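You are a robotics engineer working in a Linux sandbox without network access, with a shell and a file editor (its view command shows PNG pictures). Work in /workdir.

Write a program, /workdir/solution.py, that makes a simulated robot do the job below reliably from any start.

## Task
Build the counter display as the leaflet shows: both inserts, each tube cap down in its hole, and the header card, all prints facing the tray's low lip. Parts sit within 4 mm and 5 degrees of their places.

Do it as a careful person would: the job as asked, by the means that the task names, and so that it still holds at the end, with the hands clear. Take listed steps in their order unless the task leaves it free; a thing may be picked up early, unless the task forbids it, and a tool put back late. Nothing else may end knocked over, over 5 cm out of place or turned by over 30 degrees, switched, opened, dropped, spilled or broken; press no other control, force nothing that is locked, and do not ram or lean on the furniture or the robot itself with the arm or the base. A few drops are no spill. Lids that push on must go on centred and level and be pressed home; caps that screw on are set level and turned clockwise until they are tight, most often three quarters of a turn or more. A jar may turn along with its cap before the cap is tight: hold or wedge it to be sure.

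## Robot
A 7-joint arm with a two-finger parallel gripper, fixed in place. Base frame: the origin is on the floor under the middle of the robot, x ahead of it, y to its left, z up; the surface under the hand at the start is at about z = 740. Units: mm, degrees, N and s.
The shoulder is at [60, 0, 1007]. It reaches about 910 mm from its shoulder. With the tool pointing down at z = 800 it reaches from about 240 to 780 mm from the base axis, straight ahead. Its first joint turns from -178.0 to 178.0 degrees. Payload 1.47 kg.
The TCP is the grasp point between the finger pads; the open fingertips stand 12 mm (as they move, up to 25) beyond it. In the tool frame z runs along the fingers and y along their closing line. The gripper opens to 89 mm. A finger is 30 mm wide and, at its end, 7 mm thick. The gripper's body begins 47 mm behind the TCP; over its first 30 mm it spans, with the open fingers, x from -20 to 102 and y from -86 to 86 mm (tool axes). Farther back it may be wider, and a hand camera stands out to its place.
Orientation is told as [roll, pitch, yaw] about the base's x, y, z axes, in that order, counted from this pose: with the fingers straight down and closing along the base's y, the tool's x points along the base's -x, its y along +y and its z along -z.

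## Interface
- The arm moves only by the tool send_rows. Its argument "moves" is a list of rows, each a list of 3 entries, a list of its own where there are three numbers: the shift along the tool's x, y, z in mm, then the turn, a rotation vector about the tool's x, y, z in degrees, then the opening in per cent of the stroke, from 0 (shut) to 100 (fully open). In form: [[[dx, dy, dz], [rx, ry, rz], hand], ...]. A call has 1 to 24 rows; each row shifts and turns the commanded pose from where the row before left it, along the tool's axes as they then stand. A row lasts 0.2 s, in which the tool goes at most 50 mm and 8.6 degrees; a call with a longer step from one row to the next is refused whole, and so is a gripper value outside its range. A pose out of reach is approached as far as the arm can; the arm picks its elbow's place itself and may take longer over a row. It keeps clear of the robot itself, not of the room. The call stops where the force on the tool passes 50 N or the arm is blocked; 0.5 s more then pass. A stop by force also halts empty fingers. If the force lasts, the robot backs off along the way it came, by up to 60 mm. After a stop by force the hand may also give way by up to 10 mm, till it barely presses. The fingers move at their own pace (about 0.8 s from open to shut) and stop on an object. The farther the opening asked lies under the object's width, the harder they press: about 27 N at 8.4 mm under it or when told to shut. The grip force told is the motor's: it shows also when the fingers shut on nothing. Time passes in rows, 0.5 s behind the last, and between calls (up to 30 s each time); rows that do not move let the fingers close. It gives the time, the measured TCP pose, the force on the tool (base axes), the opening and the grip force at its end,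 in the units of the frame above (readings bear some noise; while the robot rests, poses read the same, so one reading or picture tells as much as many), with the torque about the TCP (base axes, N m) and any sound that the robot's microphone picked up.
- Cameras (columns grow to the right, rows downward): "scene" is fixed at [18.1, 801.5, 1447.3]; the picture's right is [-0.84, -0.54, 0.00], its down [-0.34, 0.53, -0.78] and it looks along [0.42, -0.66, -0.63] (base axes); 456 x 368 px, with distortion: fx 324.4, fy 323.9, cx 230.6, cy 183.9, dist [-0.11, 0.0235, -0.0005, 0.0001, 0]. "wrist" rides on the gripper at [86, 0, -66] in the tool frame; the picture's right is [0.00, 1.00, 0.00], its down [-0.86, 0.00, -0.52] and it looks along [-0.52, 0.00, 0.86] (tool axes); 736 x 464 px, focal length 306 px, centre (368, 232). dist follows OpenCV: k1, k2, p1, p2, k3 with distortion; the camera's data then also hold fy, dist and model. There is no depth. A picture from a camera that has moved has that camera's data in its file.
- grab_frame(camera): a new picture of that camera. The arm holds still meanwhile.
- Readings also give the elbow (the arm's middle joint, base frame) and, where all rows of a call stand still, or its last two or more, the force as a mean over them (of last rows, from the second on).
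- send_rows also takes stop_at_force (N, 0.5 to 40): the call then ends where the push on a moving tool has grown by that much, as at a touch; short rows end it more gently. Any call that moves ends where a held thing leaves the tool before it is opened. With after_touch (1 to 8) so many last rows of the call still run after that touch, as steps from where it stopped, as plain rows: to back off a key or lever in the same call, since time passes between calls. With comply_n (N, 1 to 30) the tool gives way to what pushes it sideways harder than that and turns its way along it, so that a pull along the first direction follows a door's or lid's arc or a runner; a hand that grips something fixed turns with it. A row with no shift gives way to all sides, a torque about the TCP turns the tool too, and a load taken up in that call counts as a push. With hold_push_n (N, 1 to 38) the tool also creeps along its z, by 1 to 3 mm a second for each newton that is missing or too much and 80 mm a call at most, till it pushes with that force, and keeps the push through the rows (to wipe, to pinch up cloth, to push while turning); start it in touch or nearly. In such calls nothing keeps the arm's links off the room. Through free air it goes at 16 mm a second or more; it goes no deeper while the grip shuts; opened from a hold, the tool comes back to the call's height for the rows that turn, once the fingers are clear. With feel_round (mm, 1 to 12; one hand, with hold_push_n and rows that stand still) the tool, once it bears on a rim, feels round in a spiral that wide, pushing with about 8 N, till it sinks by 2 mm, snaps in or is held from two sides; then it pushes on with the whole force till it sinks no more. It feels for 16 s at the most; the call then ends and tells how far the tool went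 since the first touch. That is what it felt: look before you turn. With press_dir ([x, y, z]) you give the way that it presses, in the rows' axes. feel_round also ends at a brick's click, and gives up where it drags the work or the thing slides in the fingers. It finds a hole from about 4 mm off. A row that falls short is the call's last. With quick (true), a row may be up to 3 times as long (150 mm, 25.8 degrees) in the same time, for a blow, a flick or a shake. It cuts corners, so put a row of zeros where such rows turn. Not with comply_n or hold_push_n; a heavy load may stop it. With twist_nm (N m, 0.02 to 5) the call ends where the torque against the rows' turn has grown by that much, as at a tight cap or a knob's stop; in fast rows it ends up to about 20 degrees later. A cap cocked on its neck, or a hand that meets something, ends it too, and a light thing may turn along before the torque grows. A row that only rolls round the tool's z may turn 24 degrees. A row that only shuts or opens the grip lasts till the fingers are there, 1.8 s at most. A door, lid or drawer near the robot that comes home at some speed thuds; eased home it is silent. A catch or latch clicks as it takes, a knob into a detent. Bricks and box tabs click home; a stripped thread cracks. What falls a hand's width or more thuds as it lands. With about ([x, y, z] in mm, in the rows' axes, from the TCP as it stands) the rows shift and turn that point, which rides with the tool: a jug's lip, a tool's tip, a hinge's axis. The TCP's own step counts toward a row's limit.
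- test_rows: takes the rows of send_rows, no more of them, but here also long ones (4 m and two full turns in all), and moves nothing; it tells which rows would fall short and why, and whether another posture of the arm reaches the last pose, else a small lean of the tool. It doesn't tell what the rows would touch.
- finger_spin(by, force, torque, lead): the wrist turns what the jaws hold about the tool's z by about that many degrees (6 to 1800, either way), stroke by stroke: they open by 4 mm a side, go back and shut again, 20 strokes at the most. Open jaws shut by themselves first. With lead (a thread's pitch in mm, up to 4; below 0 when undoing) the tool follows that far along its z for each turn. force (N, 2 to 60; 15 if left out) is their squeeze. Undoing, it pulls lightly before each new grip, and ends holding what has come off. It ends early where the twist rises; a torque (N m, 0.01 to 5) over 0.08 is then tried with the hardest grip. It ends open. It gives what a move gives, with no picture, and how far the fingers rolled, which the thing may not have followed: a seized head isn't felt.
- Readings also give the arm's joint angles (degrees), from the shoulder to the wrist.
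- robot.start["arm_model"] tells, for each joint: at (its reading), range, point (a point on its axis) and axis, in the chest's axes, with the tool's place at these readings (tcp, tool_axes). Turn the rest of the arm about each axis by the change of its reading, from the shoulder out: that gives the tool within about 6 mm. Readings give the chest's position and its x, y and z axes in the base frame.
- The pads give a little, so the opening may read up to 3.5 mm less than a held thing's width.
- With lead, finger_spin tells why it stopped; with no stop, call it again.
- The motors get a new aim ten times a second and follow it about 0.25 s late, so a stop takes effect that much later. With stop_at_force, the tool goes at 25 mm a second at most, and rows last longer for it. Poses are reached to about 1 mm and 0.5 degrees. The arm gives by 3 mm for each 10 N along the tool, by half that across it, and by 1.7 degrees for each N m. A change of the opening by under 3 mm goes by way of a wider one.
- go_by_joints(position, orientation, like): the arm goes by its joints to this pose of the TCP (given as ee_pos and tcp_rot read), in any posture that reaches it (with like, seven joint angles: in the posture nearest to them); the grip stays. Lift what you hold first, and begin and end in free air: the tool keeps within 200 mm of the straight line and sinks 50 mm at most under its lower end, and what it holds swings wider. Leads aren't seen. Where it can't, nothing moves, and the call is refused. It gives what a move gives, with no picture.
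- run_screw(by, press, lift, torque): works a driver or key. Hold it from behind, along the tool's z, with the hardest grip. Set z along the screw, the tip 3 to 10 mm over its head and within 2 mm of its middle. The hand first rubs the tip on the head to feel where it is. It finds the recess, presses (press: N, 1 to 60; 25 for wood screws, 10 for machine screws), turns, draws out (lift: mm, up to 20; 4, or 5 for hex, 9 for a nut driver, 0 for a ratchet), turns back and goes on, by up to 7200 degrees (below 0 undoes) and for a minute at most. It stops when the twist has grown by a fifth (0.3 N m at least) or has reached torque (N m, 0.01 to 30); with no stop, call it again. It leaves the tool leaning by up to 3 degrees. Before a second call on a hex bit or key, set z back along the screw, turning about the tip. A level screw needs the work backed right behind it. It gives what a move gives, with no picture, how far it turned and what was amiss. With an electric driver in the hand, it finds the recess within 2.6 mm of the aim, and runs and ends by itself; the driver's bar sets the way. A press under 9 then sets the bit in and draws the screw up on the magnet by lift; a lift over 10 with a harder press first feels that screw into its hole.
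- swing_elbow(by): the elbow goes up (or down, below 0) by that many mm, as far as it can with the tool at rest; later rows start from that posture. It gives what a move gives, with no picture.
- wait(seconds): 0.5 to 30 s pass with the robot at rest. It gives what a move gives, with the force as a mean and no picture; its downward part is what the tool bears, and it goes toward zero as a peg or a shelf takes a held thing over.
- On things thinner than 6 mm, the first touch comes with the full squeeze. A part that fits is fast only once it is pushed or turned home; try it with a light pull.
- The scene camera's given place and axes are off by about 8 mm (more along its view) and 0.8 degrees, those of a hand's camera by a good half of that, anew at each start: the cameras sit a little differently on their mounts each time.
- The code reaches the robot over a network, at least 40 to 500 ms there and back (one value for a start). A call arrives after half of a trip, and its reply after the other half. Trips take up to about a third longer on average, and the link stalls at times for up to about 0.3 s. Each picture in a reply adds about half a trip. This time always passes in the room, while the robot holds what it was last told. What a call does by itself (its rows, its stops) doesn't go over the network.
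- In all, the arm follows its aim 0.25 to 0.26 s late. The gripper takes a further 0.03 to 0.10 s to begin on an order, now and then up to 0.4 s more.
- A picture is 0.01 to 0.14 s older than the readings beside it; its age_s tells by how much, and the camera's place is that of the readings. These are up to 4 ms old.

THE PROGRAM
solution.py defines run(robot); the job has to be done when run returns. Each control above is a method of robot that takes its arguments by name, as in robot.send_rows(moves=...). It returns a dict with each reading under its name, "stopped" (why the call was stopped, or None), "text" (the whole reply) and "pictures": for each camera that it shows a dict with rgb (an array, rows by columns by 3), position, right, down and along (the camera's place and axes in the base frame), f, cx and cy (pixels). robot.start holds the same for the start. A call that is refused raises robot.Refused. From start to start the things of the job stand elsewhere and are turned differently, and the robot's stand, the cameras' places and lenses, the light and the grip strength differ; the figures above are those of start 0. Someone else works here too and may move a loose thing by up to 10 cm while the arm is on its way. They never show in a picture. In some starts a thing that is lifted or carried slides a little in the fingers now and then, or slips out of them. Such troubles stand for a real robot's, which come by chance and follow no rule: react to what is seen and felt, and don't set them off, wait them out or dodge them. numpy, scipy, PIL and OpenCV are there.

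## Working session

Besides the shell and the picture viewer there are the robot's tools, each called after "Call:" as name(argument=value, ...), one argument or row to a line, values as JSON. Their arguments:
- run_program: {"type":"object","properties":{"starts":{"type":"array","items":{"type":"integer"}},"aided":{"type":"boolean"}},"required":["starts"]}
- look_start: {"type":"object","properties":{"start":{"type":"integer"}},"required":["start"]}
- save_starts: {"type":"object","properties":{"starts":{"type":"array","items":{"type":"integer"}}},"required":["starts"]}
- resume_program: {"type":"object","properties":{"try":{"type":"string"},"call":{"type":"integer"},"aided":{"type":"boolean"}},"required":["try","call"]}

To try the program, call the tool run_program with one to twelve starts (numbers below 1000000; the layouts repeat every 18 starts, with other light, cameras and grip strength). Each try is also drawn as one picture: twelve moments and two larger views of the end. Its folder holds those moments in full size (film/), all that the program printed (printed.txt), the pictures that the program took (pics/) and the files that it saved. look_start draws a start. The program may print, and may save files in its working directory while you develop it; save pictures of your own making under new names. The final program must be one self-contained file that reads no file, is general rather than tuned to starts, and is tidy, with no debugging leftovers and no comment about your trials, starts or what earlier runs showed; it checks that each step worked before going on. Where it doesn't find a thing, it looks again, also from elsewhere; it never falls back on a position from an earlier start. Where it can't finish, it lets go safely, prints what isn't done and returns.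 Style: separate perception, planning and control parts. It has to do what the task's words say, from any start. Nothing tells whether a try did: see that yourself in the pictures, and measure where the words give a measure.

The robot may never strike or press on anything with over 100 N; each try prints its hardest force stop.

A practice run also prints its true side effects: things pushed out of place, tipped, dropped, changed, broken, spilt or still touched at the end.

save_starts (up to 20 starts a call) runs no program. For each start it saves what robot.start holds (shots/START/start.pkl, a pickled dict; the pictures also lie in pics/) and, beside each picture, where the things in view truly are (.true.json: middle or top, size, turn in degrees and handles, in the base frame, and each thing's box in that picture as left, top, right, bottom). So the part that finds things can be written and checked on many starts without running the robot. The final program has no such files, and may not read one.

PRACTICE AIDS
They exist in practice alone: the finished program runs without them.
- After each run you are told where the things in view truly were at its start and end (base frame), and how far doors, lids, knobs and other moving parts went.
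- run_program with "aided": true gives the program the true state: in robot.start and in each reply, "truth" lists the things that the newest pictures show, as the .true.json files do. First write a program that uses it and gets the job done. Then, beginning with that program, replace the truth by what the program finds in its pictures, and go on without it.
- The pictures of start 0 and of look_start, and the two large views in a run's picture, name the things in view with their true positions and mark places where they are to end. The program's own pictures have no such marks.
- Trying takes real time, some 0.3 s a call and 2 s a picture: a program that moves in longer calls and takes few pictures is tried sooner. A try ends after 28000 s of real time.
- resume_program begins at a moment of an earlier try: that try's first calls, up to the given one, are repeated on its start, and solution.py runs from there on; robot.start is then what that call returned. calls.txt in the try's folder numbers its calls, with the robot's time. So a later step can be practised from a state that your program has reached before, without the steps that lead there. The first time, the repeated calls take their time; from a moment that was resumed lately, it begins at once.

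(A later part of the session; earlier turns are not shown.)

```bash
cd /workdir; ls; wc -l dev/src/*.py dev/debug.py dev/final_v7.py; ls tries | tail -20; cat dev/mk.sh; cat dev/debug.py
```

```text
dev
pics
runs
shots
solution.py
start0
view
    95 dev/src/a_head.py
   270 dev/src/b_parts.py
   384 dev/src/c_see.py
   133 dev/src/d_stock.py
   746 dev/src/e_plan.py
   132 dev/src/f_control.py
   247 dev/src/g_scout.py
   420 dev/src/h_job.py
   148 dev/debug.py
  2252 dev/final_v7.py
  4827 total
#!/bin/sh
# mk.sh | mk.sh final | mk.sh resume RUNDIR K [END]
cd /workdir; cat dev/src/*.py > solution.py; [ "$1" = final ] || cat dev/debug.py >> solution.py
if [ "$1" = resume ]; then echo "RESUME='/workdir/runs/$2/state$3.pk'; RESUME_END=${4:-11}" >> solution.py; grep "=== FILL $3 " runs/$2/log.txt; fi
python3 -m py_compile solution.py; python3 -m pyflakes solution.py 2>/dev/null | head; rm -rf __pycache__
[ -n "$DROPS" ] && echo "DROPS=$DROPS" >> solution.py; true


# ---- development logging (not part of the final program)
import pickle, time, traceback
np.set_printoptions(precision=1, suppress=True, linewidth=200)
NAMES={'display tray':'tray','tall display insert':'tall insert','low display insert':'low insert','header card':'card','body cream travel tube':'cream tube','foot balm travel tube':'pink tube','hand cream travel tube':'green tube','display leaflet':'leaflet','slotted block':'block'}
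class Spy:
    def __init__(s,r): s.r=r; s.start=r.start; s.Refused=r.Refused; s.n=0; s.t=0; s.truth=[]; s.job=None; s.k=0; s.seen={}
    def __getattr__(s,name):
        def call(**kw):
            s.n+=1
            try: r=getattr(s.r,name)(**kw)
            except s.r.Refused as e: log('   REFUSED',name,str(e)[:80]); raise
            s.t=r.get('time_s',s.t)
            if r.get('stopped'): log('   stop:',r['stopped'][:(34 if 'as was asked' in r['stopped'] else 200)],r['ee_pos'],r['wrist_force'],r['torque'],'w',r['width'])
            if 'thud' in r['text'] or 'sound' in r['text'] or 'heard' in r['text']: log('   SOUND',[l for l in r['text'].split('\n') if 'thud' in l or 'sound' in l or 'heard' in l])
            if name=='grab_frame':
                t=r.get('truth') or []; s.truth=[dict(x,kind=NAMES.get(x['name'],x['name'])) for x in (t['things'] if isinstance(t,dict) else t)]
                J=s.job; p=dict(r['pictures']['wrist']); p['png']=cv2.imencode('.png',p.pop('rgb'))[1]
                pickle.dump({'pic':p,'truth':s.truth,'tool':J.arm.pose,'width':J.arm.width,'mount':J.eye.mount,'given':J.eye.given,'table':J.eye.table,'grey':J.eye.grey,'things':[(x.kind,x.pose,x.rest) for x in J.things],'hold':J.move.grasp.hold if J.move else None,'sideways':bool(J.move and J.move.grasp.style!='top'),'call':s.n},open('p%03d.pkl'%s.k,'wb')); s.k+=1
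            return r
        return call
SPY=None
def log(*a): print('%4d %5.0f'%(SPY.n,SPY.t),*a,flush=True)
def off(th):
    m=th.middle; c=[t for t in SPY.truth if t['kind']==th.kind]
    if not c: return '-'
    t=min(c,key=lambda t:np.linalg.norm(t['centre']-m)); dy=wrapped(heading(th.pose)-t['yaw'])
    if 'insert' in th.kind: dy=(dy+90)%180-90
    return 'err %s tilt %s'%(np.r_[m-t['centre'],dy],t.get('tilt'))
def wrap(cls,name,before=None,after=None):
    f=getattr(cls,name,None)
    if f is None: return
    def g(self,*a,**k):
        c=before(self,*a,**k) if before else None
        r=f(self,*a,**k)
        if after: after(self,r,c,*a,**k)
        return r
    setattr(cls,name,g)
LAST={}
for _n in('best_fit','steady_fit'): wrap(Eye,_n,after=lambda s,r,c,v,t,*a,**k:(LAST.update(share=r.share),t.riders and s.steady_fit.__name__ and LAST.update(whole=(r.count,round(r.share,2)))))
wrap(Job,'track_display',before=lambda s,*a:s.the('tray').pose,after=lambda s,r,c,*a:log('  display p%03d'%(SPY.k-1),r,LAST.pop('whole',''),'moved',(s.the('tray').pose-c)[:2,3],*[off(t).split(' tilt')[0][4:] for t in s.display()[:3]]))
wrap(Job,'straighten',after=lambda s,r,c,t:log('STRAIGHTEN',t.kind,off(t)))
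wrap(Job,'drag',before=lambda s,t,st:log('DRAG',t.kind,t.middle,st.way))
wrap(Eye,'calibrate',after=lambda s,r,c,*a,**k:log('calibrated',np.round(twist_between(np.eye(4),s.mount),2).tolist(),'table %.1f'%s.table))
def dump(s,p):
    k=s.places.index(p) if False else [i for i,q in enumerate(s.places) if q is p][0]
    log('=== FILL',k,p.kind,p.offset[:3,3])
    st={k_:v for k_,v in SPY.start.items() if k_ in('chest position','arm_model')}
    pickle.dump(dict(k=k,start=st,given=s.eye.given,mount=s.eye.mount,table=s.eye.table,grey=s.eye.grey,ground=s.planner.ground,things=[(x.kind,x.pose,x.rest) for x in s.things],
        places=[(q.kind,s.things.index(q.base),q.offset,q.depth,s.things.index(q.part) if q.part else None) for q in s.places],aim=s.arm.aim,opening=s.arm.opening,reading={a:b for a,b in s.arm.reading.items() if a not in('pictures','truth')}),open('state%d.pk'%k,'wb'))
wrap(Job,'fill',before=dump)
wrap(Job,'find',before=lambda s,t,*a:log('FIND',t.kind,t.middle),after=lambda s,r,c,t,*a:log('  found',r,t.rest,t.middle,off(t)))
wrap(Job,'take',before=lambda s,m:log('take',m.thing.kind,m.thing.rest,m.thing.middle,'->',m.target.rest,m.target.middle,m.grasp.style,'cost %d/%d/%d'%(m.grasp.cost,m.pick.cost,m.put.cost)),after=lambda s,r,c,m:log('  took w',s.arm.width))
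wrap(Job,'refit',before=lambda s,v,t,*a,**k:t.pose,after=lambda s,r,c,v,t,*a,**k:(a[0] is not NESTED or (not r and t.kind!='tray')) and log('  refit p%03d'%(SPY.k-1),t.kind,r,'%.2f'%LAST['share'],'moved',np.r_[(t.pose-c)[:2,3],wrapped(heading(t.pose)-heading(c))],off(t)))
wrap(Job,'measure_hold',before=lambda s,*a,**k:s.move.grasp.hold,after=lambda s,r,c,*a,**k:s.move and log('  hold p%03d'%(SPY.k-1),r,'%.2f'%LAST['share'],twist_between(c,s.move.grasp.hold),off(s.move.thing),'w',s.arm.width))
for _n in ('enter_well','enter_hole','enter_slot','enter_tipped'): wrap(Job,_n,after=lambda s,r,c,p,pose,*a,**k:log('  enter',r,'at',twist_between(pose,s.arm.pose)[:3]*[1,1,-1],s.arm.reading['wrist_force'],s.arm.reading['torque']))
wrap(Job,'dips',after=lambda s,r,c,entry,within,mark=None:log('  dips',r,twist_between(m:=(entry@s.move.grasp.hold if mark is None else mark),s.arm.pose@inverse(entry)@m)[:3],'n',SPY.n-c,s.arm.reading['wrist_force'],s.arm.reading['torque']),before=lambda s,*a:SPY.n)
wrap(Job,'bottoms',after=lambda s,r,c,pose,*a:log('  bottoms',r,'%.1f'%(s.arm.pose[2,3]-pose[2,3])))
wrap(Job,'confirm',after=lambda s,r,c,p:log('  confirm',r,p.part and off(p.part)))
wrap(Job,'look',before=lambda s:set(s.missed),after=lambda s,r,c:s.missed-c and log('  MISSED p%03d'%(SPY.k-1),[(t.kind,t.middle.round()) for t in s.missed-c]))
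wrap(Arm,'_send',after=lambda s,r,c,poses,**k:(not r and not s.reading['stopped']) and log('  SHORT',len(poses),[np.round(apart(s.pose,p)[0]) for p in poses][-30:],s.joints,s.reading['text'][:300]))
_init=Trouble.__init__
def _tinit(s,*a): log('  TROUBLE',*a); _init(s,*a)
Trouble.__init__=_tinit
_jinit=Job.__init__
def _ji(s,r): _jinit(s,r); r.job=s
Job.__init__=_ji
DROPS={}
_seat=Job.seat
def _dseat(s,place):
    k=[i for i,q in enumerate(s.places) if q is place][0]
    if DROPS.get(k):
        d=DROPS[k].pop(0); a=s.arm; s.travel(s.move.put.before); R=s.the('tray').pose[:3,:3]
        log('=== DROP',k,d)
        if d[2]>0: a.glide(raised(a.aim,d[2]))
        a.glide(shifted(a.aim,R@(d[0],d[1],0)))
        if d[2]<0: a.glide(raised(a.aim,d[2]))
        o=a.opening; a.grip(a.width+12); a.rest(); a.glide(raised(a.aim,25)); a.grip(o)
        s.arm.picture(); th=s.move.thing; P=s.the('tray').pose
        log('  fell',[(placed(inverse(P),np.array([t['centre']],float))[0].round().tolist(),round(wrapped(t['yaw']-heading(P))),t.get('tilt')) for t in SPY.truth if t['kind']==th.kind and not any(np.linalg.norm(o.middle-t['centre'])<6 for o in s.others(th))])
        raise Bump('dropped')
    return _seat(s,place)
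Job.seat=_dseat
LOWOFF=[]
_tipped=Job.enter_tipped
def _otipped(s,place,pose):
    r=_tipped(s,place,pose)
    if r and LOWOFF:
        o=LOWOFF[SPY.seed%len(LOWOFF)]; log('=== LOWOFF',o); s.arm.settle(shifted(s.arm.aim,place.pose[:3,:3]@o))
    return r
Job.enter_tipped=_otipped
STOP_AT=None
_fill=Job.fill
def _sfill(s,p):
    if STOP_AT is not None and p is s.places[STOP_AT]: raise Unfinished('test ends')
    return _fill(s,p)
Job.fill=_sfill
CARDDROP=None
_send=Arm._send
def _csend(s,poses,**o):
    global CARDDROP
    J=SPY.job
    if CARDDROP and J.move is not None and J.move.thing.kind=='card' and len(poses)>7 and not o:
        rows=CARDDROP[SPY.seed%len(CARDDROP)]; n=min(rows,len(poses)-3,21); CARDDROP=None
        part=[s.aim,*poses[:n+2]]; op=s.opening
        s.reading=s.robot.send_rows(moves=[[st[:3].tolist(),st[3:].tolist(),100*(op if i<n-1 else 14)/STROKE] for i,st in enumerate(map(twist_between,part,part[1:]))])
        s.aim=s.pose; s.opening=14; s.grip(op); log('=== CARDDROP',n,len(poses),s.pose[:3,3]); s.picture()
        log('  fell',[(t['centre'],t['yaw'],t.get('tilt')) for t in SPY.truth if t['kind']=='card'],'block',J.the('block').middle,'tray',J.the('tray').middle)
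        return False
    return _send(s,poses,**o)
Arm._send=_csend
_run=run
RESUME=None
def resumed(r):
    d=pickle.load(open(RESUME,'rb')); r.start={**d['reading'],**d['start'],'pictures':{'wrist':dict(position=[0,0,0],right=[1,0,0],down=[0,1,0],along=[0,0,1])}}
    J=Job(r); J.eye.given,J.eye.mount,J.eye.table,J.eye.grey=d['given'],d['mount'],d['table'],d['grey']; J.planner.ground=d['ground']
    J.things[:]=[Thing(t[0],t[1],'upright' if t[0]=='tray' else t[2]) for t in d['things']]; J.arm.aim,J.arm.opening=d['aim'],d['opening']
    J.places=[Place(a,J.things[b],c,e,None if f is None else J.things[f]) for a,b,c,e,f in d['places']]
    try:
        for p in J.places[d['k']:RESUME_END]: J.fill(p)
    except Unfinished as e: print('Stopped',e)
    J.withdraw()
def endcheck():
    T=SPY.truth; tr=[t for t in T if t['kind']=='tray']
    if not tr: return 'no truth'
    P=frame((*tr[0]['centre'][:2],740),tr[0]['yaw']); want=[('card',(0,SLOT_MIDDLE,104))]
    for k,y in INSERT_PLACES.items():
        want+=[(k,(0,y,4+INSERT_HEIGHTS[k]/2))]+[(c+' tube',(x,y,4+INSERT_HEIGHTS[k]-18+50)) for c,x in zip(TUBE_ROWS[k],HOLE_XS)]
    out=[]
    for k,p in want:
        p=placed(P,np.array([p],float))[0]; c=[t for t in T if t['kind']==k]
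        if not c: out.append((99,99,99)); continue
        t=min(c,key=lambda t:np.linalg.norm(t['centre']-p)); dy=wrapped(t['yaw']-tr[0]['yaw'])
        if 'insert' in k: dy=(dy+90)%180-90
        out.append((np.linalg.norm(t['centre']-p),abs(dy),t.get('tilt',0)))
    out=np.array(out); return 'END card %s rest %s'%(out[0].round(1).tolist(),out[1:].max(0).round(1).tolist())
def run(robot):
    global SPY
    SPY=Spy(robot); import os; SPY.seed=int(os.getcwd().split('start')[-1].split('/')[0]) if 'start' in os.getcwd() else int(robot.start['ee_pos'][0]*10); t0=time.time()
    import sys, io, contextlib
    with open('log.txt','w') as f:
        with contextlib.redirect_stdout(f):
            try: (resumed if RESUME else _run)(SPY)
            except Exception: traceback.print_exc(file=f); err=traceback.format_exc().strip().split('\n')[-1]
            else: err=''
    L=open('log.txt').read(); print([l for l in L.split('\n') if l.startswith('Stopped')],'troubles',L.count('TROUBLE'),'finds',L.count('FIND'),'misfits',L.count('enter False'))
    print('calls',SPY.n,'pics',SPY.k,'sim %.0f real %.0f cpu %.0f'%(SPY.t,time.time()-t0,time.process_time()),err,endcheck())ls: cannot access 'tries': No such file or directory
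```

```bash
cd /workdir; cat dev/src/a_head.py dev/src/b_parts.py dev/src/e_plan.py | head -c 29500
```

```text
"""Builds the counter display: two inserts, eight tubes and the header card go into the tray.

Units are millimetres, degrees and newtons. Poses are 4 x 4 matrices in the base frame.
"""
import collections
import copy
import itertools
from dataclasses import dataclass, field, replace

import cv2
import numpy as np
from scipy.sparse.csgraph import dijkstra
from scipy.spatial.transform import Rotation


# ======================================================================================
# Geometry
# ======================================================================================

UP = np.array([0.0, 0, 1])


def frame(at=(0, 0, 0), yaw=0.0, pitch=0.0, roll=0.0):
    """The pose at a point, rolled about x, then pitched about y, then turned about z."""
    pose = np.eye(4)
    pose[:3, :3] = Rotation.from_euler("xyz", [roll, pitch, yaw], degrees=True).as_matrix()
    pose[:3, 3] = at
    return pose


def twisted(twist):
    """The pose of a shift and a rotation vector."""
    pose = np.eye(4)
    pose[:3, :3] = Rotation.from_rotvec(twist[3:6], degrees=True).as_matrix()
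    pose[:3, 3] = twist[:3]
    return pose


def twist_between(start, end):
    """The shift and the rotation vector that lead from one pose to another, in the first one's axes."""
    step = inverse(start) @ end
    return np.r_[step[:3, 3], Rotation.from_matrix(step[:3, :3]).as_rotvec(degrees=True)]


def apart(one, other):
    """The distance and the angle between two poses."""
    twist = twist_between(one, other)
    return np.linalg.norm(twist[:3]), np.linalg.norm(twist[3:])


def shifted(pose, shift):
    moved = pose.copy()
    moved[:3, 3] += shift
    return moved


def raised(pose, height):
    return shifted(pose, (0, 0, height))


def inverse(pose):
    return np.linalg.inv(pose)


def placed(poses, points):
    """Points given in the axes of one pose, or of a stack of poses, in the base frame."""
    return points @ np.swapaxes(poses[..., :3, :3], -1, -2) + poses[..., None, :3, 3]


def heading(pose):
    """The azimuth of a pose's x axis."""
    return np.degrees(np.arctan2(pose[1, 0], pose[0, 0]))


def wrapped(angle):
    return (angle + 180) % 360 - 180


def unit(vectors):
    return vectors / np.maximum(np.linalg.norm(vectors, axis=-1, keepdims=True), 1e-9)


def lattice(xs, ys, zs):
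    return np.array(list(itertools.product(xs, ys, zs)), float)


def circle(radius, centre, count=24):
    angles = np.linspace(0, 2 * np.pi, count, endpoint=False)
    return np.c_[np.cos(angles), np.sin(angles), 0 * angles] * radius + centre


def ramp(values, low, high):
    return np.clip((values - low) / (high - low), 0, 1)


# ======================================================================================
# The parts and the leaflet's plan
# ======================================================================================
# A part's origin is the middle of its underside, z is up and the print faces -y.
# The underside of a tube is its cap.

TABLE_HEIGHT = 740.0
TRAY_FLOOR, TRAY_RIM = 4.0, 38.0
WELL_FRONT, WELL_BACK, SLOT_MIDDLE = -60.4, 53.7, 58.7
INSERT_LENGTH, INSERT_WIDTH = 189.0, 55.0
INSERT_HEIGHTS = {"tall insert": 54.0, "low insert": 32.0}
INSERT_PLACES = {"tall insert": WELL_BACK - 28.4, "low insert": WELL_FRONT + 29.2}
HOLE_PITCH, HOLE_RADIUS, HOLE_DEPTH = 47.0, 13.4, 18.0
HOLE_XS = HOLE_PITCH * np.array([-1.5, -0.5, 0.5, 1.5])
TUBE_LENGTH, CRIMP_WIDTH, CAP_RADIUS, CAP_HEIGHT = 100.0, 38.0, 12.0, 17.5
CARD_WIDTH, CARD_HEIGHT, CARD_THICKNESS, CARD_FOOT = 189.0, 200.0, 2.8, 8.0
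TUBE_ROWS = {"tall insert": ("cream", "cream", "pink", "pink"), "low insert": ("pink", "green", "green", "green")}


@dataclass
class Patch:
    """Points that show a colour, or any other colour, to a camera on the side that they face."""
    colour: str
    points: np.ndarray
    shown: bool = True
    facing: tuple = None


@dataclass
class Rim:
    """Points on the border of a coloured surface, with the directions out of it and in which it faces.

    In pictures the colour ends there, or gives way to a "darker" or "paler" one.
    """
    colour: str
    points: np.ndarray
    outward: np.ndarray
    facing: np.ndarray
    beyond: str = "darker"


@dataclass
class Rest:
    """A way in which a part rests: its pose in the axes of a spot, and the patches that it shows.

    The spot may be raised by several heights and be turned in several ways. The first patch lies
    at the spot and is tried with the print toward the robot; the second is the one that tells most about the turn.
    """
    pose: np.ndarray
    patches: list
    yaws: range
    pitches: range = range(1)
    rolls: range = range(1)
    heights: range = range(1)


@dataclass
class Shape:
    """What a part looks like and which room it takes.

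    pieces:  the corners of the convex pieces that make up the part; colour fills its outline
    boxes:   (pose, half size) of boxes that cover it
    rests:   the ways in which it rests, the usual one first
    grain:   the step in which it is sought
    sure:    the share of its edges that a close view must show for it to be there
    """
    pieces: list
    colour: str
    boxes: list
    rests: dict
    rims: list = field(default_factory=list)
    grain: float = 8.0
    sure: float = 0.55

    def __post_init__(self):
        self.corners = np.vstack(self.pieces)
        self.middle = (self.corners.min(0) + self.corners.max(0)) / 2


def box(xs, ys, zs, pose=np.eye(4)):
    low, high = np.array([xs, ys, zs], float).T
    return pose @ frame((low + high) / 2), (high - low) / 2


def both(half):
    return (-half, half)


def tray_shape():
    side = [(-63.5, 0), (63.5, 0), (63.5, TRAY_RIM), (24, TRAY_RIM), (-63.5, 20)]
    around = np.r_[lattice(both(110), (-45, 0, 45), [25]), lattice((-75, -25, 25, 75), both(75), [25])]
    patches = [Patch("brown", lattice([0], [0], (5, 15))),
               Patch("brown", lattice((-92, -45, 45, 92), (-56, 0, 56), [15])),
               Patch("brown", around, shown=False)]
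    boxes = [box(both(99), both(63.5), (0, 20)), box(both(99), (WELL_BACK, 63.5), (0, TRAY_RIM)),
             box((-99, -96), (-30, 63.5), (0, TRAY_RIM)), box((96, 99), (-30, 63.5), (0, TRAY_RIM))]
    corners = np.array([(x, y, z) for x in both(99) for y, z in side], float)
    return Shape([corners], "brown", boxes, {"upright": Rest(np.eye(4), patches, range(-90, 90, 6))}, sure=0.5)


def insert_shape(height):
    xs, ys = both(INSERT_LENGTH / 2), both(INSERT_WIDTH / 2)
    spokes = circle(1, (0, 0, 0), 32)
    rims = [Rim("tan", HOLE_RADIUS * spokes + (x, 0, height), -spokes, UP) for x in HOLE_XS]
    for sign in both(1):
        rims += [Rim("tan", lattice(np.linspace(-92, 92, 47), [sign * ys[1]], [height]), (0, sign, 0), UP),
                 Rim("tan", lattice([sign * xs[1]], np.linspace(-25, 25, 13), [height]), (sign, 0, 0), UP)]
    around = np.r_[lattice(both(103), (-15, 15), [height]), lattice((-70, 0, 70), both(36), [height])]
    patches = [Patch("tan", lattice([0], [0], [height])),
               Patch("tan", np.r_[lattice((-88, -47, 0, 47, 88), (-21, 21), [height]), lattice(both(47), [0], [height])]),
               Patch("bright tan", lattice(HOLE_XS, both(5), [height]), shown=False),
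               Patch("bright tan", around, shown=False)]
    rests = {"upright": Rest(np.eye(4), patches, range(-90, 90, 5)),
             "askew": Rest(frame((0, 0, -height)), patches, range(-90, 90, 9), range(-12, 13, 12), range(-30, 31, 15),
                           range(int(height), int(height) + 50, 9))}
    return Shape([lattice(xs, ys, (0, height))], "tan", [box(xs, ys, (0, height))], rests, rims, grain=6.0)


def tube_section(height):
    """Half the width and half the thickness of a tube at a height."""
    return np.array([np.interp(height, (CAP_HEIGHT, 93), (CAP_RADIUS, half)) for half in (CRIMP_WIDTH / 2, 0.8)])


def tube_face(xs, zs):
    """Points on a tube's printed face."""
    return np.array([(x, -0.85 * tube_section(z)[1], z) for x in xs for z in zs])


def tube_shape(colour):
    sections = [circle(1, (0, 0, z), 32) * (*tube_section(z), 1) for z in (0, CAP_HEIGHT, 36, 55, 74, 93, TUBE_LENGTH)]
    body = np.r_[tube_face(both(6), (30, 45)), tube_face(both(9), (60, 75))]
    beside = np.r_[lattice(both(20), [0], (10, 40)), lattice(both(25), [0], (70, 95)), lattice(both(8), [0], [109])]
    lying = [Patch(colour + " print", tube_face((-8, 0, 8), (42, 50, 58))), Patch(colour + " print", body),
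             Patch(colour, np.r_[tube_face((-12, 0, 12), [90]), tube_face(both(5), [24])]),
             Patch("white", tube_face((-5, 0, 5), (5, 11))), Patch("table", beside),
             Patch(colour, tube_face([0], (-8, 7)), shown=False)]
    standing = [Patch(colour + " print", lattice([0], [0], (30, 55, 80))), Patch(colour + " print", body * (1, 0, 1)),
                Patch(colour, lattice((-12, 0, 12), [0], [88])),
                Patch(colour, np.r_[lattice([0], both(20), (25, 55)), lattice(both(10), both(12), [95])], shown=False)]
    print_up = frame((0, 0, 8), roll=-98) @ frame((0, 0, -TUBE_LENGTH / 2))
    neck, crimp = Patch(colour + " print", lattice([0], [0], (22, 30))), Patch(colour, lattice([0], [0], (88, 92)))
    aloft = [Patch(colour + " print", lattice([0], [0], (45, 60, 75))), Patch(colour, lattice(both(14), [0], (88, 96))),
             Patch(colour, np.r_[lattice(both(26), [0], [92]), lattice(both(12), [0], [108])], shown=False)]
    rests = {"lying": Rest(print_up, lying, range(-180, 180, 10)),
             "upright": Rest(np.eye(4), standing, range(-90, 90, 10)),
             "askew": Rest(frame(pitch=90) @ frame((0, 0, -90)), [crimp, Patch("white", lattice([0], [0], (4, 12))), neck, *aloft],
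                           range(-180, 180, 12), range(-84, 61, 12), range(0, 180, 45), range(3, 140, 6)),
             "wedged": Rest(frame((0, 0, -12)), [neck, crimp, *aloft],
                            range(-90, 90, 20), range(-30, 31, 6), range(-30, 31, 6), range(-6, 9, 7))}
    boxes = [box(both(15.5), both(12.5), (0, 55)), box(both(CRIMP_WIDTH / 2), both(7.5), (55, TUBE_LENGTH))]
    spokes = circle(1, (0, 0, 0), 32)
    rims = [Rim("coloured", sections[1], -UP, spokes, "paler"), Rim("cap", sections[0], -UP, spokes)]
    return Shape([np.r_[pair] for pair in zip(sections, sections[1:])], "part", boxes, rests, rims, grain=5.0, sure=0.5)


def card_shape():
    xs, ys, front = both(CARD_WIDTH / 2), both(CARD_THICKNESS / 2), (0, -1, 0)
    patches = [Patch("card", lattice([0], [0], (55, 90)), facing=front),
               Patch("card", lattice((-84, -40, 40, 84), [0], (55, 90)), facing=front),
               Patch("card", lattice(both(80), [0], (10, 25)), facing=front),
               Patch("card", lattice(both(106), [0], (20, 60, 100)), shown=False, facing=front),
               Patch("pale", lattice(np.linspace(-80, 80, 7), [-3], (160, 188)), facing=front),
               Patch("white", lattice((-48, -16, 16, 48), [-16], [12]))]
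    around = np.r_[lattice(both(105), [0], (15, 70, 130, 185)), lattice((-80, -27, 27, 80), [0], (-10, 210))]
    fallen = [Patch("print", lattice((-55, 0, 55), [0], (45, 100, 155))), Patch("print", lattice(both(82), [0], (12, 100, 188))),
              Patch("print", lattice((-82, -27, 27, 82), [0], (12, 188))), Patch("print", around, shown=False)]
    rests = {"upright": Rest(frame((0, 0, CARD_FOOT), roll=2), patches, range(-180, 180, 5)),
             "askew": Rest(frame(roll=-90) @ frame((0, 0, -CARD_HEIGHT / 2)), fallen, range(-180, 180, 10),
                           range(-12, 13, 12), range(0, 73, 12), range(2, 110, 12))}
    rims = [Rim("lit board", lattice(np.linspace(-90, 90, 16), [y], [CARD_HEIGHT]), (0, np.sign(y), 0), UP) for y in ys]
    for x in xs:
        end, across = (np.sign(x), 0, 0), np.linspace(-0.6, 0.6, 4)
        rims += [*[Rim("board", lattice([x], [y], np.arange(10, CARD_HEIGHT, 8)), (0, np.sign(y), 0), end) for y in ys],
                 Rim("board", lattice([x], across, [0]), -UP, end),
                 Rim("board", lattice([x], across, [CARD_HEIGHT]), UP, end, "paler")]
    return Shape([lattice(xs, ys, (0, CARD_HEIGHT))], "print", [box(xs, ys, (0, CARD_HEIGHT))], rests, rims, sure=0.3)


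def brink_shape():
    """An edge of the table, which lies toward +y. Its box is the table's top, and its outline the floor that shows beyond it."""
    xs = range(-125, 126, 25)
    patches = [Patch("table", lattice([0], (8, 30), [0])), Patch("table", lattice(xs, [-8], [0]), shown=False),
               Patch("table", lattice(xs, [8], [0]))]
    return Shape([lattice(both(1500), (-600, 0), [0])], "table", [box(both(1500), (0, 1500), (-60, 0))],
                 {"upright": Rest(np.eye(4), patches, range(-180, 180, 3))})


def block_shape():
    xs, ys = both(60), both(35)
    return Shape([lattice(xs, ys, (0, 34))], "white", [box(xs, ys, (0, 34))], {})


def obstacle_shape():
    return Shape([lattice(both(40), both(40), (0, 60))], "part", [box(both(40), both(40), (0, 60))], {})


def leaflet_shape():
    slant = frame(roll=-27)
    sheet = lambda xs, zs: placed(slant, lattice(xs, [0], zs))
    patches = [Patch("table", lattice([0], [-14], [0])),
               Patch("paper", sheet(np.linspace(-195, 195, 9), [9])),
               Patch("paper", sheet(both(198), (40, 80, 120))),
               Patch("coloured", sheet((35, 50, 65, 130, 150, 170), (42, 58))),
               Patch("table", lattice(np.linspace(-195, 195, 7), [-14], [0])),
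               *[Patch("table", sheet([x], (3, 12, 21, 30))) for x in both(226)]]
    corners = np.r_[sheet(both(210), (0, 297)), lattice(both(210), [193], [0])]
    boxes = [box(both(210), (0, 60), (0, 297), slant), box(both(210), (60, 193), (0, 110))]
    return Shape([corners], "paper", boxes, {"upright": Rest(np.eye(4), patches, range(-135, -45, 3))}, grain=10.0)


def tin_shape():
    patches = [Patch("blue", lattice([0], [0], (15, 35))), Patch("blue", circle(22, (0, 0, 20), 8)),
               Patch("blue", circle(55, (0, 0, 5), 8), shown=False)]
    corners = np.r_[circle(35, (0, 0, 0)), circle(35, (0, 0, 110))]
    return Shape([corners], "part", [box(both(40), both(40), (0, 120))], {"upright": Rest(np.eye(4), patches, range(1))})


SHAPES = {"tray": tray_shape(), "card": card_shape(), "block": block_shape(), "leaflet": leaflet_shape(),
          "tin": tin_shape(), "obstacle": obstacle_shape(), "brink": brink_shape(),
          **{name: insert_shape(height) for name, height in INSERT_HEIGHTS.items()},
          **{colour + " tube": tube_shape(colour) for colour in ("cream", "pink", "green")}}


@dataclass(eq=False)
class Thing:
    """A part in the room. rest is how it rests, or "held", or "built" once in the display.

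    riders are things that move with it, with their poses in its axes.
    """
    kind: str
    pose: np.ndarray
    rest: str = "upright"
    riders: tuple = ()

    @property
    def shape(self):
        return SHAPES[self.kind]

    @property
    def middle(self):
        return placed(self.pose, self.shape.middle[None])[0]

    @property
    def is_tube(self):
        return self.kind.endswith("tube")

    @property
    def is_fallen_card(self):
        return self.kind == "card" and self.rest == "askew"

    def at(self, pose, rest=None):
        return replace(self, pose=pose, rest=rest or self.rest)

    def spun(self, yaw=0.0, pitch=0.0):
        """The thing turned about its own axes through its middle."""
        return self.at(self.pose @ frame(self.shape.middle, yaw, pitch) @ frame(-self.shape.middle))


def block_of(card):
    """The slotted block in which a card stands."""
    level = frame((*card.pose[:2, 3], card.pose[2, 3] - CARD_FOOT), heading(card.pose))
    return Thing("block", level)


def solids(things):
    """The boxes that cover some things: poses that map into each box's axes, and half sizes."""
    boxes = [(inverse(thing.pose @ pose), half) for thing in things for pose, half in thing.shape.boxes]
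    return np.reshape([pose for pose, _ in boxes], (-1, 4, 4)), np.reshape([half for _, half in boxes], (-1, 3))


# ======================================================================================
# Planning
# ======================================================================================

FINGERS_DOWN = np.diag([1.0, -1, -1, 1])
CAMERA_AT, CAMERA_SLANT = np.array([86.0, 0, -66]), 31.0
FINGER_HALF_WIDTH, STROKE = 15.0, 89.0
TRAVEL_MARGIN, TABLE_MARGIN, DRAG = 16.0, 24.0, 50.0
CARD_TIP, OVERHANG = 3.0, 45.0


def hand(at, yaw, tilt=0.0):
    """A tool pose with the camera on the side of the azimuth yaw; tilt swings the fingers away from that side."""
    return frame(at, yaw, tilt) @ FINGERS_DOWN


def fingertip(width):
    """How far the fingertips stand beyond the TCP at an opening."""
    return np.sqrt(55 ** 2 - (width / 2 - 8.84) ** 2) - 30.04


def hand_balls(width):
    """Balls (x, y, z, radius) in the tool's axes that cover the hand."""
    tip, pad = fingertip(width), width / 2
    finger = [*[(x, pad + y, tip - z, 0) for x in both(FINGER_HALF_WIDTH) for y in (0, 7) for z in (0, 11)],
              *[(x, pad + 3.5, tip - z, 3.5) for x in (-8, 0, 8) for z in (3.5, 11)],
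              *[(x, pad + 6.5, tip - z, 7) for x in both(9) for z in (22, 33)],
              *[(x, pad + 12, tip - 45, 12) for x in both(8)], (0, pad + 25, tip - 63, 20), (0, pad / 2 + 36, -77, 23),
              (0, 18, -102, 40), (-49, 15, -100, 18), (-49, 15, -128, 18)]
    body = [(0, 0, -135, 45), (95, 0, -76, 30), (60, 0, -88, 27), (55, 0, -125, 27),
            (0, 0, -175, 48), (0, 0, -215, 52), (0, 0, -250, 55)]
    return np.r_[finger, np.multiply(finger, (1, -1, 1, 1)), body]


def part_balls(thing):
    """Balls (x, y, z, radius) in a part's axes that mark out its surface."""
    if thing.is_tube:
        heights = np.linspace(CAP_RADIUS, TUBE_LENGTH - 2, 8)
        return np.r_[[(side * (x - r), 0, z, r + 0.5) for x, r, z in zip(*tube_section(heights), heights) for side in (-1, 1)],
                     np.c_[circle(CAP_RADIUS, (0, 0, 0), 6), np.zeros(6)]]
    low, high = thing.shape.corners.min(0), thing.shape.corners.max(0)
    points = lattice(*[np.linspace(a, b, int((b - a) / 18) + 2) if b - a > 5 else [0] for a, b in zip(low, high)])
    return np.c_[points, np.full(len(points), CARD_THICKNESS / 2 * (thing.kind == "card"))]


def gaps(points, boxes):
    """The distance from each point to the nearest box; below zero inside one."""
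    into, half = boxes
    flat = points.reshape(-1, 3)
    low, high = flat.min(0), flat.max(0)
    near = np.linalg.norm(np.maximum(np.abs(placed(into, (low + high)[None] / 2)[:, 0]) - half, 0), axis=1)
    near = near < np.linalg.norm(high - low) / 2 + 130
    beyond = np.abs(placed(into[near], flat)) - half[near, None]
    distance = np.linalg.norm(np.maximum(beyond, 0), axis=-1) + np.minimum(beyond.max(-1), 0)
    return distance.min(0, initial=130).reshape(points.shape[:-1])


def depth_in(brink, point):
    """How far a point is from an edge of the table; below zero beyond it."""
    return (point - brink.pose[:3, 3]) @ brink.pose[:3, 1]


def cheapest_path(costs, free):
    """The nodes on the cheapest way from node 0 to node 1, or None. A leg is only checked once it lies on such a way."""
    checked = set()
    for _ in range(600):
        before = dijkstra(costs, indices=1, return_predecessors=True)[1]
        path = [0]
        while path[-1] > 1 or len(path) == 1:
            path.append(before[path[-1]])
        if path[-1] < 0:
            return None
        legs = list(zip(path, path[1:]))
        blocked = [leg for leg in legs if leg not in checked and not free(*leg)]
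        if not blocked:
            return path
        checked.update(legs)
        for a, b in blocked:
            costs[a, b] = costs[b, a] = 0
    return None


class Kinematics:
    """The arm's joints, with the elbow up and the third joint at zero wherever a posture is chosen."""

    POINTS = np.array([(0, 0, 0), (0, 0, 0), (0, 0, 293), (52.5, 0, 293), (-25, 0, 635.5), (-25, 0, 635.5),
                       (-101, 0, 732.5)])
    TOOL = frame((-101, 0, 882.3), yaw=180)
    WRIST_HOUSING = POINTS[5] + [(0, -38, 0), (0, -38, -55), (0, -20, -110)]
    LOW = np.array([-165, -108, -1, 30, -150, 12, -166])
    HIGH = np.array([165, 110, 1, 168, 150, 165, 166])
    SWEEP = np.array([10, 10, 6, 8, 5, 5, 2.5])

    def __init__(self, shoulder):
        self.shoulder = np.asarray(shoulder, float)

    def forward(self, joints):
        """The tool poses, and the middles of balls that cover the forearm, for rows of joint angles."""
        joints = np.radians(np.atleast_2d(joints))
        chain, links = frame(self.shoulder), []
        for index, point in enumerate(self.POINTS):
            links.append(chain)
            a, b = (0, 1) if index % 2 == 0 else (2, 0)
            turn = np.tile(np.eye(4), (len(joints), 1, 1))
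            turn[:, a, a] = turn[:, b, b] = np.cos(joints[:, index])
            turn[:, b, a] = np.sin(joints[:, index])
            turn[:, a, b] = -turn[:, b, a]
            turn[:, :3, 3] = point - turn[:, :3, :3] @ point
            chain = chain @ turn
        elbow, wrist = (placed(links[index], self.POINTS[index, None]) for index in (3, 5))
        forearm = elbow + np.linspace(0.4, 1, 4)[:, None] * (wrist - elbow)
        return chain @ self.TOOL, np.concatenate([forearm, placed(links[5], self.WRIST_HOUSING)], axis=1)

    def posture(self, pose, like=None):
        """Joint angles that reach a pose, nearest to some others; None where there are none."""
        last = np.radians(np.arange(-168, 169, 1.5))
        cos, sin = np.cos(last)[:, None], np.sin(last)[:, None]
        along = pose[:3, 2]
        offset, hinge = sin * pose[:3, 1] - cos * pose[:3, 0], -sin * pose[:3, 0] - cos * pose[:3, 1]
        wrist = pose[:3, 3] - 246.8 * along + 76 * offset - self.shoulder
        upper, fore = np.hypot(52.5, 293), np.hypot(77.5, 342.5)
        upper_slant, fore_slant = np.arctan2(52.5, 293), np.arctan2(77.5, 342.5)
        stretch = ((wrist ** 2).sum(1) - upper ** 2 - fore ** 2) / (2 * upper * fore)
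        bend = np.arccos(np.clip(stretch, -1, 1))
        base = np.arctan2(wrist[:, 1], wrist[:, 0])
        lift = (np.arctan2(np.hypot(wrist[:, 0], wrist[:, 1]), wrist[:, 2]) - upper_slant
                - np.arctan2(fore * np.sin(bend), upper + fore * np.cos(bend)))
        elbow = bend + upper_slant + fore_slant
        forearm = np.c_[np.sin(lift + elbow) * np.cos(base), np.sin(lift + elbow) * np.sin(base), np.cos(lift + elbow)]
        side = np.c_[-np.sin(base), np.cos(base), 0 * base]
        roll = np.arctan2(-(hinge * np.cross(side, forearm)).sum(1), (hinge * side).sum(1))
        pitch = np.arctan2(-(offset * forearm).sum(1), forearm @ along)
        angles = np.degrees(np.c_[base, lift, 0 * base, elbow, roll, pitch, last])
        skew = (forearm * hinge).sum(1)
        found = [angles[i] + skew[i] / (skew[i] - skew[i + 1]) * wrapped(angles[i + 1] - angles[i])
                 for i in np.nonzero((skew[:-1] < 0) != (skew[1:] < 0))[0]]
        found = [joints for joints in found if (joints >= self.LOW).all() and (joints <= self.HIGH).all()]
        like = np.array([0, 0, 0, 90, 0, 90, 0]) if like is None else like
        return min(found, key=lambda joints: self.travel(joints, like), default=None)

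    def travel(self, start, end):
        """About how far the hand sweeps between two postures."""
        return np.linalg.norm((np.asarray(start) - end) * self.SWEEP, axis=-1)

    def between(self, start, end, step):
        return np.linspace(start, end, int(self.travel(start, end) / step) + 2)

    def azimuth(self, point):
        return np.degrees(np.arctan2(*(point[:2] - self.shoulder[:2])[::-1]))

    def outward(self, point):
        return unit((point - self.shoulder) * (1, 1, 0))


class Space:
    """The free room for the arm with one opening and one load among some things."""

    def __init__(self, kinematics, table, things, width, load=None, hold=None):
        self.kinematics, self.table = kinematics, table
        base, stand = (inverse(frame(kinematics.shoulder - below * UP)) for below in (107, 367))
        into, half = solids(things)
        self.boxes = np.r_[into, [base, stand]], np.r_[half, [(70, 70, 170), (130, 230, 100)]]
        self.balls = hand_balls(width)
        if load is not None:
            balls = part_balls(load)
            self.balls = np.r_[self.balls, np.c_[placed(hold, balls[:, :3]), balls[:, 3]]]

    def clearance(self, joints, table_margin=0.0):
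        """For rows of joint angles, the least distance to the things or to a level over the table."""
        poses, forearm = self.kinematics.forward(joints)
        points = np.concatenate([placed(poses, self.balls[:, :3]), forearm], axis=1)
        radii = np.r_[self.balls[:, 3], np.full(forearm.shape[1], 60)]
        return (np.minimum(gaps(points, self.boxes), points[..., 2] - self.table - table_margin) - radii).min(1)

    def route(self, start, goal):
        """Postures that lead freely and low from one to another, or None.

        Short legs are seldom blocked, so a way of short legs is sought first, and then its corners are cut.
        """
        ends = np.array([start, goal])
        path = self._shortest(ends, TRAVEL_MARGIN)
        for margin, extra in ((TRAVEL_MARGIN, 0), (TRAVEL_MARGIN, 150), (TRAVEL_MARGIN / 2, 300)) if path is None else ():
            path = self._shortest(np.array([*ends, *self._vias(start, goal, extra)]), margin, power=2)
            if path is not None:
                return self._shortest(np.r_[ends, path[1:-1]], margin)
        return path

    def _vias(self, start, goal, extra):
        """Postures above and nearer than the direct way, and some more at random around it."""
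        kinematics, chance = self.kinematics, np.random.default_rng(extra)
        swings = (0, 1, 0, 0, 0, 0, 0) * np.array([[4], [8], [13]]) if extra else []
        vias = [start + share * (goal - start) - swing for share in (0, 0.5, 1) for swing in swings]
        offsets = [(share, back, 0, up) for share in (0, 0.33, 0.67, 1) for back in (0, 70, 160)
                   for up in (0, 25, 55, 95, 140, 200, 270)]
        offsets += list(chance.uniform((0, -120, -150, 0), (1, 220, 150, 220), (extra, 4)))
        for share, back, aside, up in offsets:
            joints = start + share * (goal - start)
            pose = kinematics.forward(joints)[0][0]
            out = kinematics.outward(pose[:3, 3])
            via = kinematics.posture(shifted(pose, np.cross((0, 0, 1), out) * aside - out * back + (0, 0, up)), joints)
            if via is not None:
                vias += [via] + [np.r_[via[:6], end[6]] for end in (start, goal) if abs(end[6] - via[6]) > 30]
        return vias

    def _shortest(self, nodes, margin, power=1):
        """The shortest free way from the first node to the second; the margin may taper toward both."""
        kinematics = self.kinematics
        ends = kinematics.forward(nodes[:2])[0][:, :3, 3]
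        tight = self.clearance(nodes[:2], TABLE_MARGIN) - 2

        def free(joints):
            away = np.linalg.norm(kinematics.forward(joints)[0][:, None, :3, 3] - ends, axis=-1)
            taper = np.minimum(tight + 0.5 * away, np.maximum(tight, 0) + 0.08 * away)
            return self.clearance(joints, TABLE_MARGIN) >= np.minimum(margin, taper.min(1))

        nodes = nodes[np.r_[True, True, free(nodes)[2:]]]
        heights = kinematics.forward(nodes)[0][:, 2, 3]
        costs = (kinematics.travel(nodes[:, None], nodes[None]) + 60 + 0.4 * np.abs(heights[:, None] - heights)) ** power
        path = cheapest_path(costs, lambda a, b: free(kinematics.between(nodes[a], nodes[b], 16)).all())
        return None if path is None else nodes[path]


@dataclass
class Grasp:
    """How the hand takes a part: by its "top", by its "flanks", or "anyhow".

    hold is the part's pose in the tool's axes; the pads align a thin part with them.
    first_hold is what it was before the part slid.
    """
    pose: np.ndarray
    hold: np.ndarray
    width: float
    opening: float
    release: float
    cost: float
    style: str = "top"

    def __post_init__(self):
        self.first_hold = self.hold


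@dataclass
class Station:
    """A tool pose at a part, the posture before it from which a straight line leads there, and the way on.

    Fingers that drag a thing along that way have an opening, and may turn.
    """
    pose: np.ndarray
    way: np.ndarray
    before: np.ndarray
    cost: float
    opening: float = 0.0
    turn: float = 0.0


@dataclass
class Move:
    """The way of a part from where it rests, its origin, to a target."""
    thing: Thing
    origin: Thing
    grasp: Grasp
    pick: Station
    target: Thing
    put: Station

    @property
    def cost(self):
        return self.grasp.cost + self.pick.cost + self.put.cost


def top_grasp(thing, side, along, tilt, lean, depth, widths, cost):
    """A grasp over the top of an upright part, across its thickness.

    side: the azimuth of the camera in the part's axes; along: how far toward it the fingers are;
    tilt: within the part's plane; lean: out of it; widths: the part's, before taking, after letting go
    """
    pinch = frame((0, 0, thing.shape.corners[:, 2].max() - depth), side) @ frame((along, 0, 0))
    tool = hand((0, 0, 0), 0, tilt) @ frame((0, 0, -fingertip(widths[0])))
    leaning = pinch @ frame(roll=lean) @ tool
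    cost += 0.4 * abs(along) + 1.5 * abs(tilt) + 6
```

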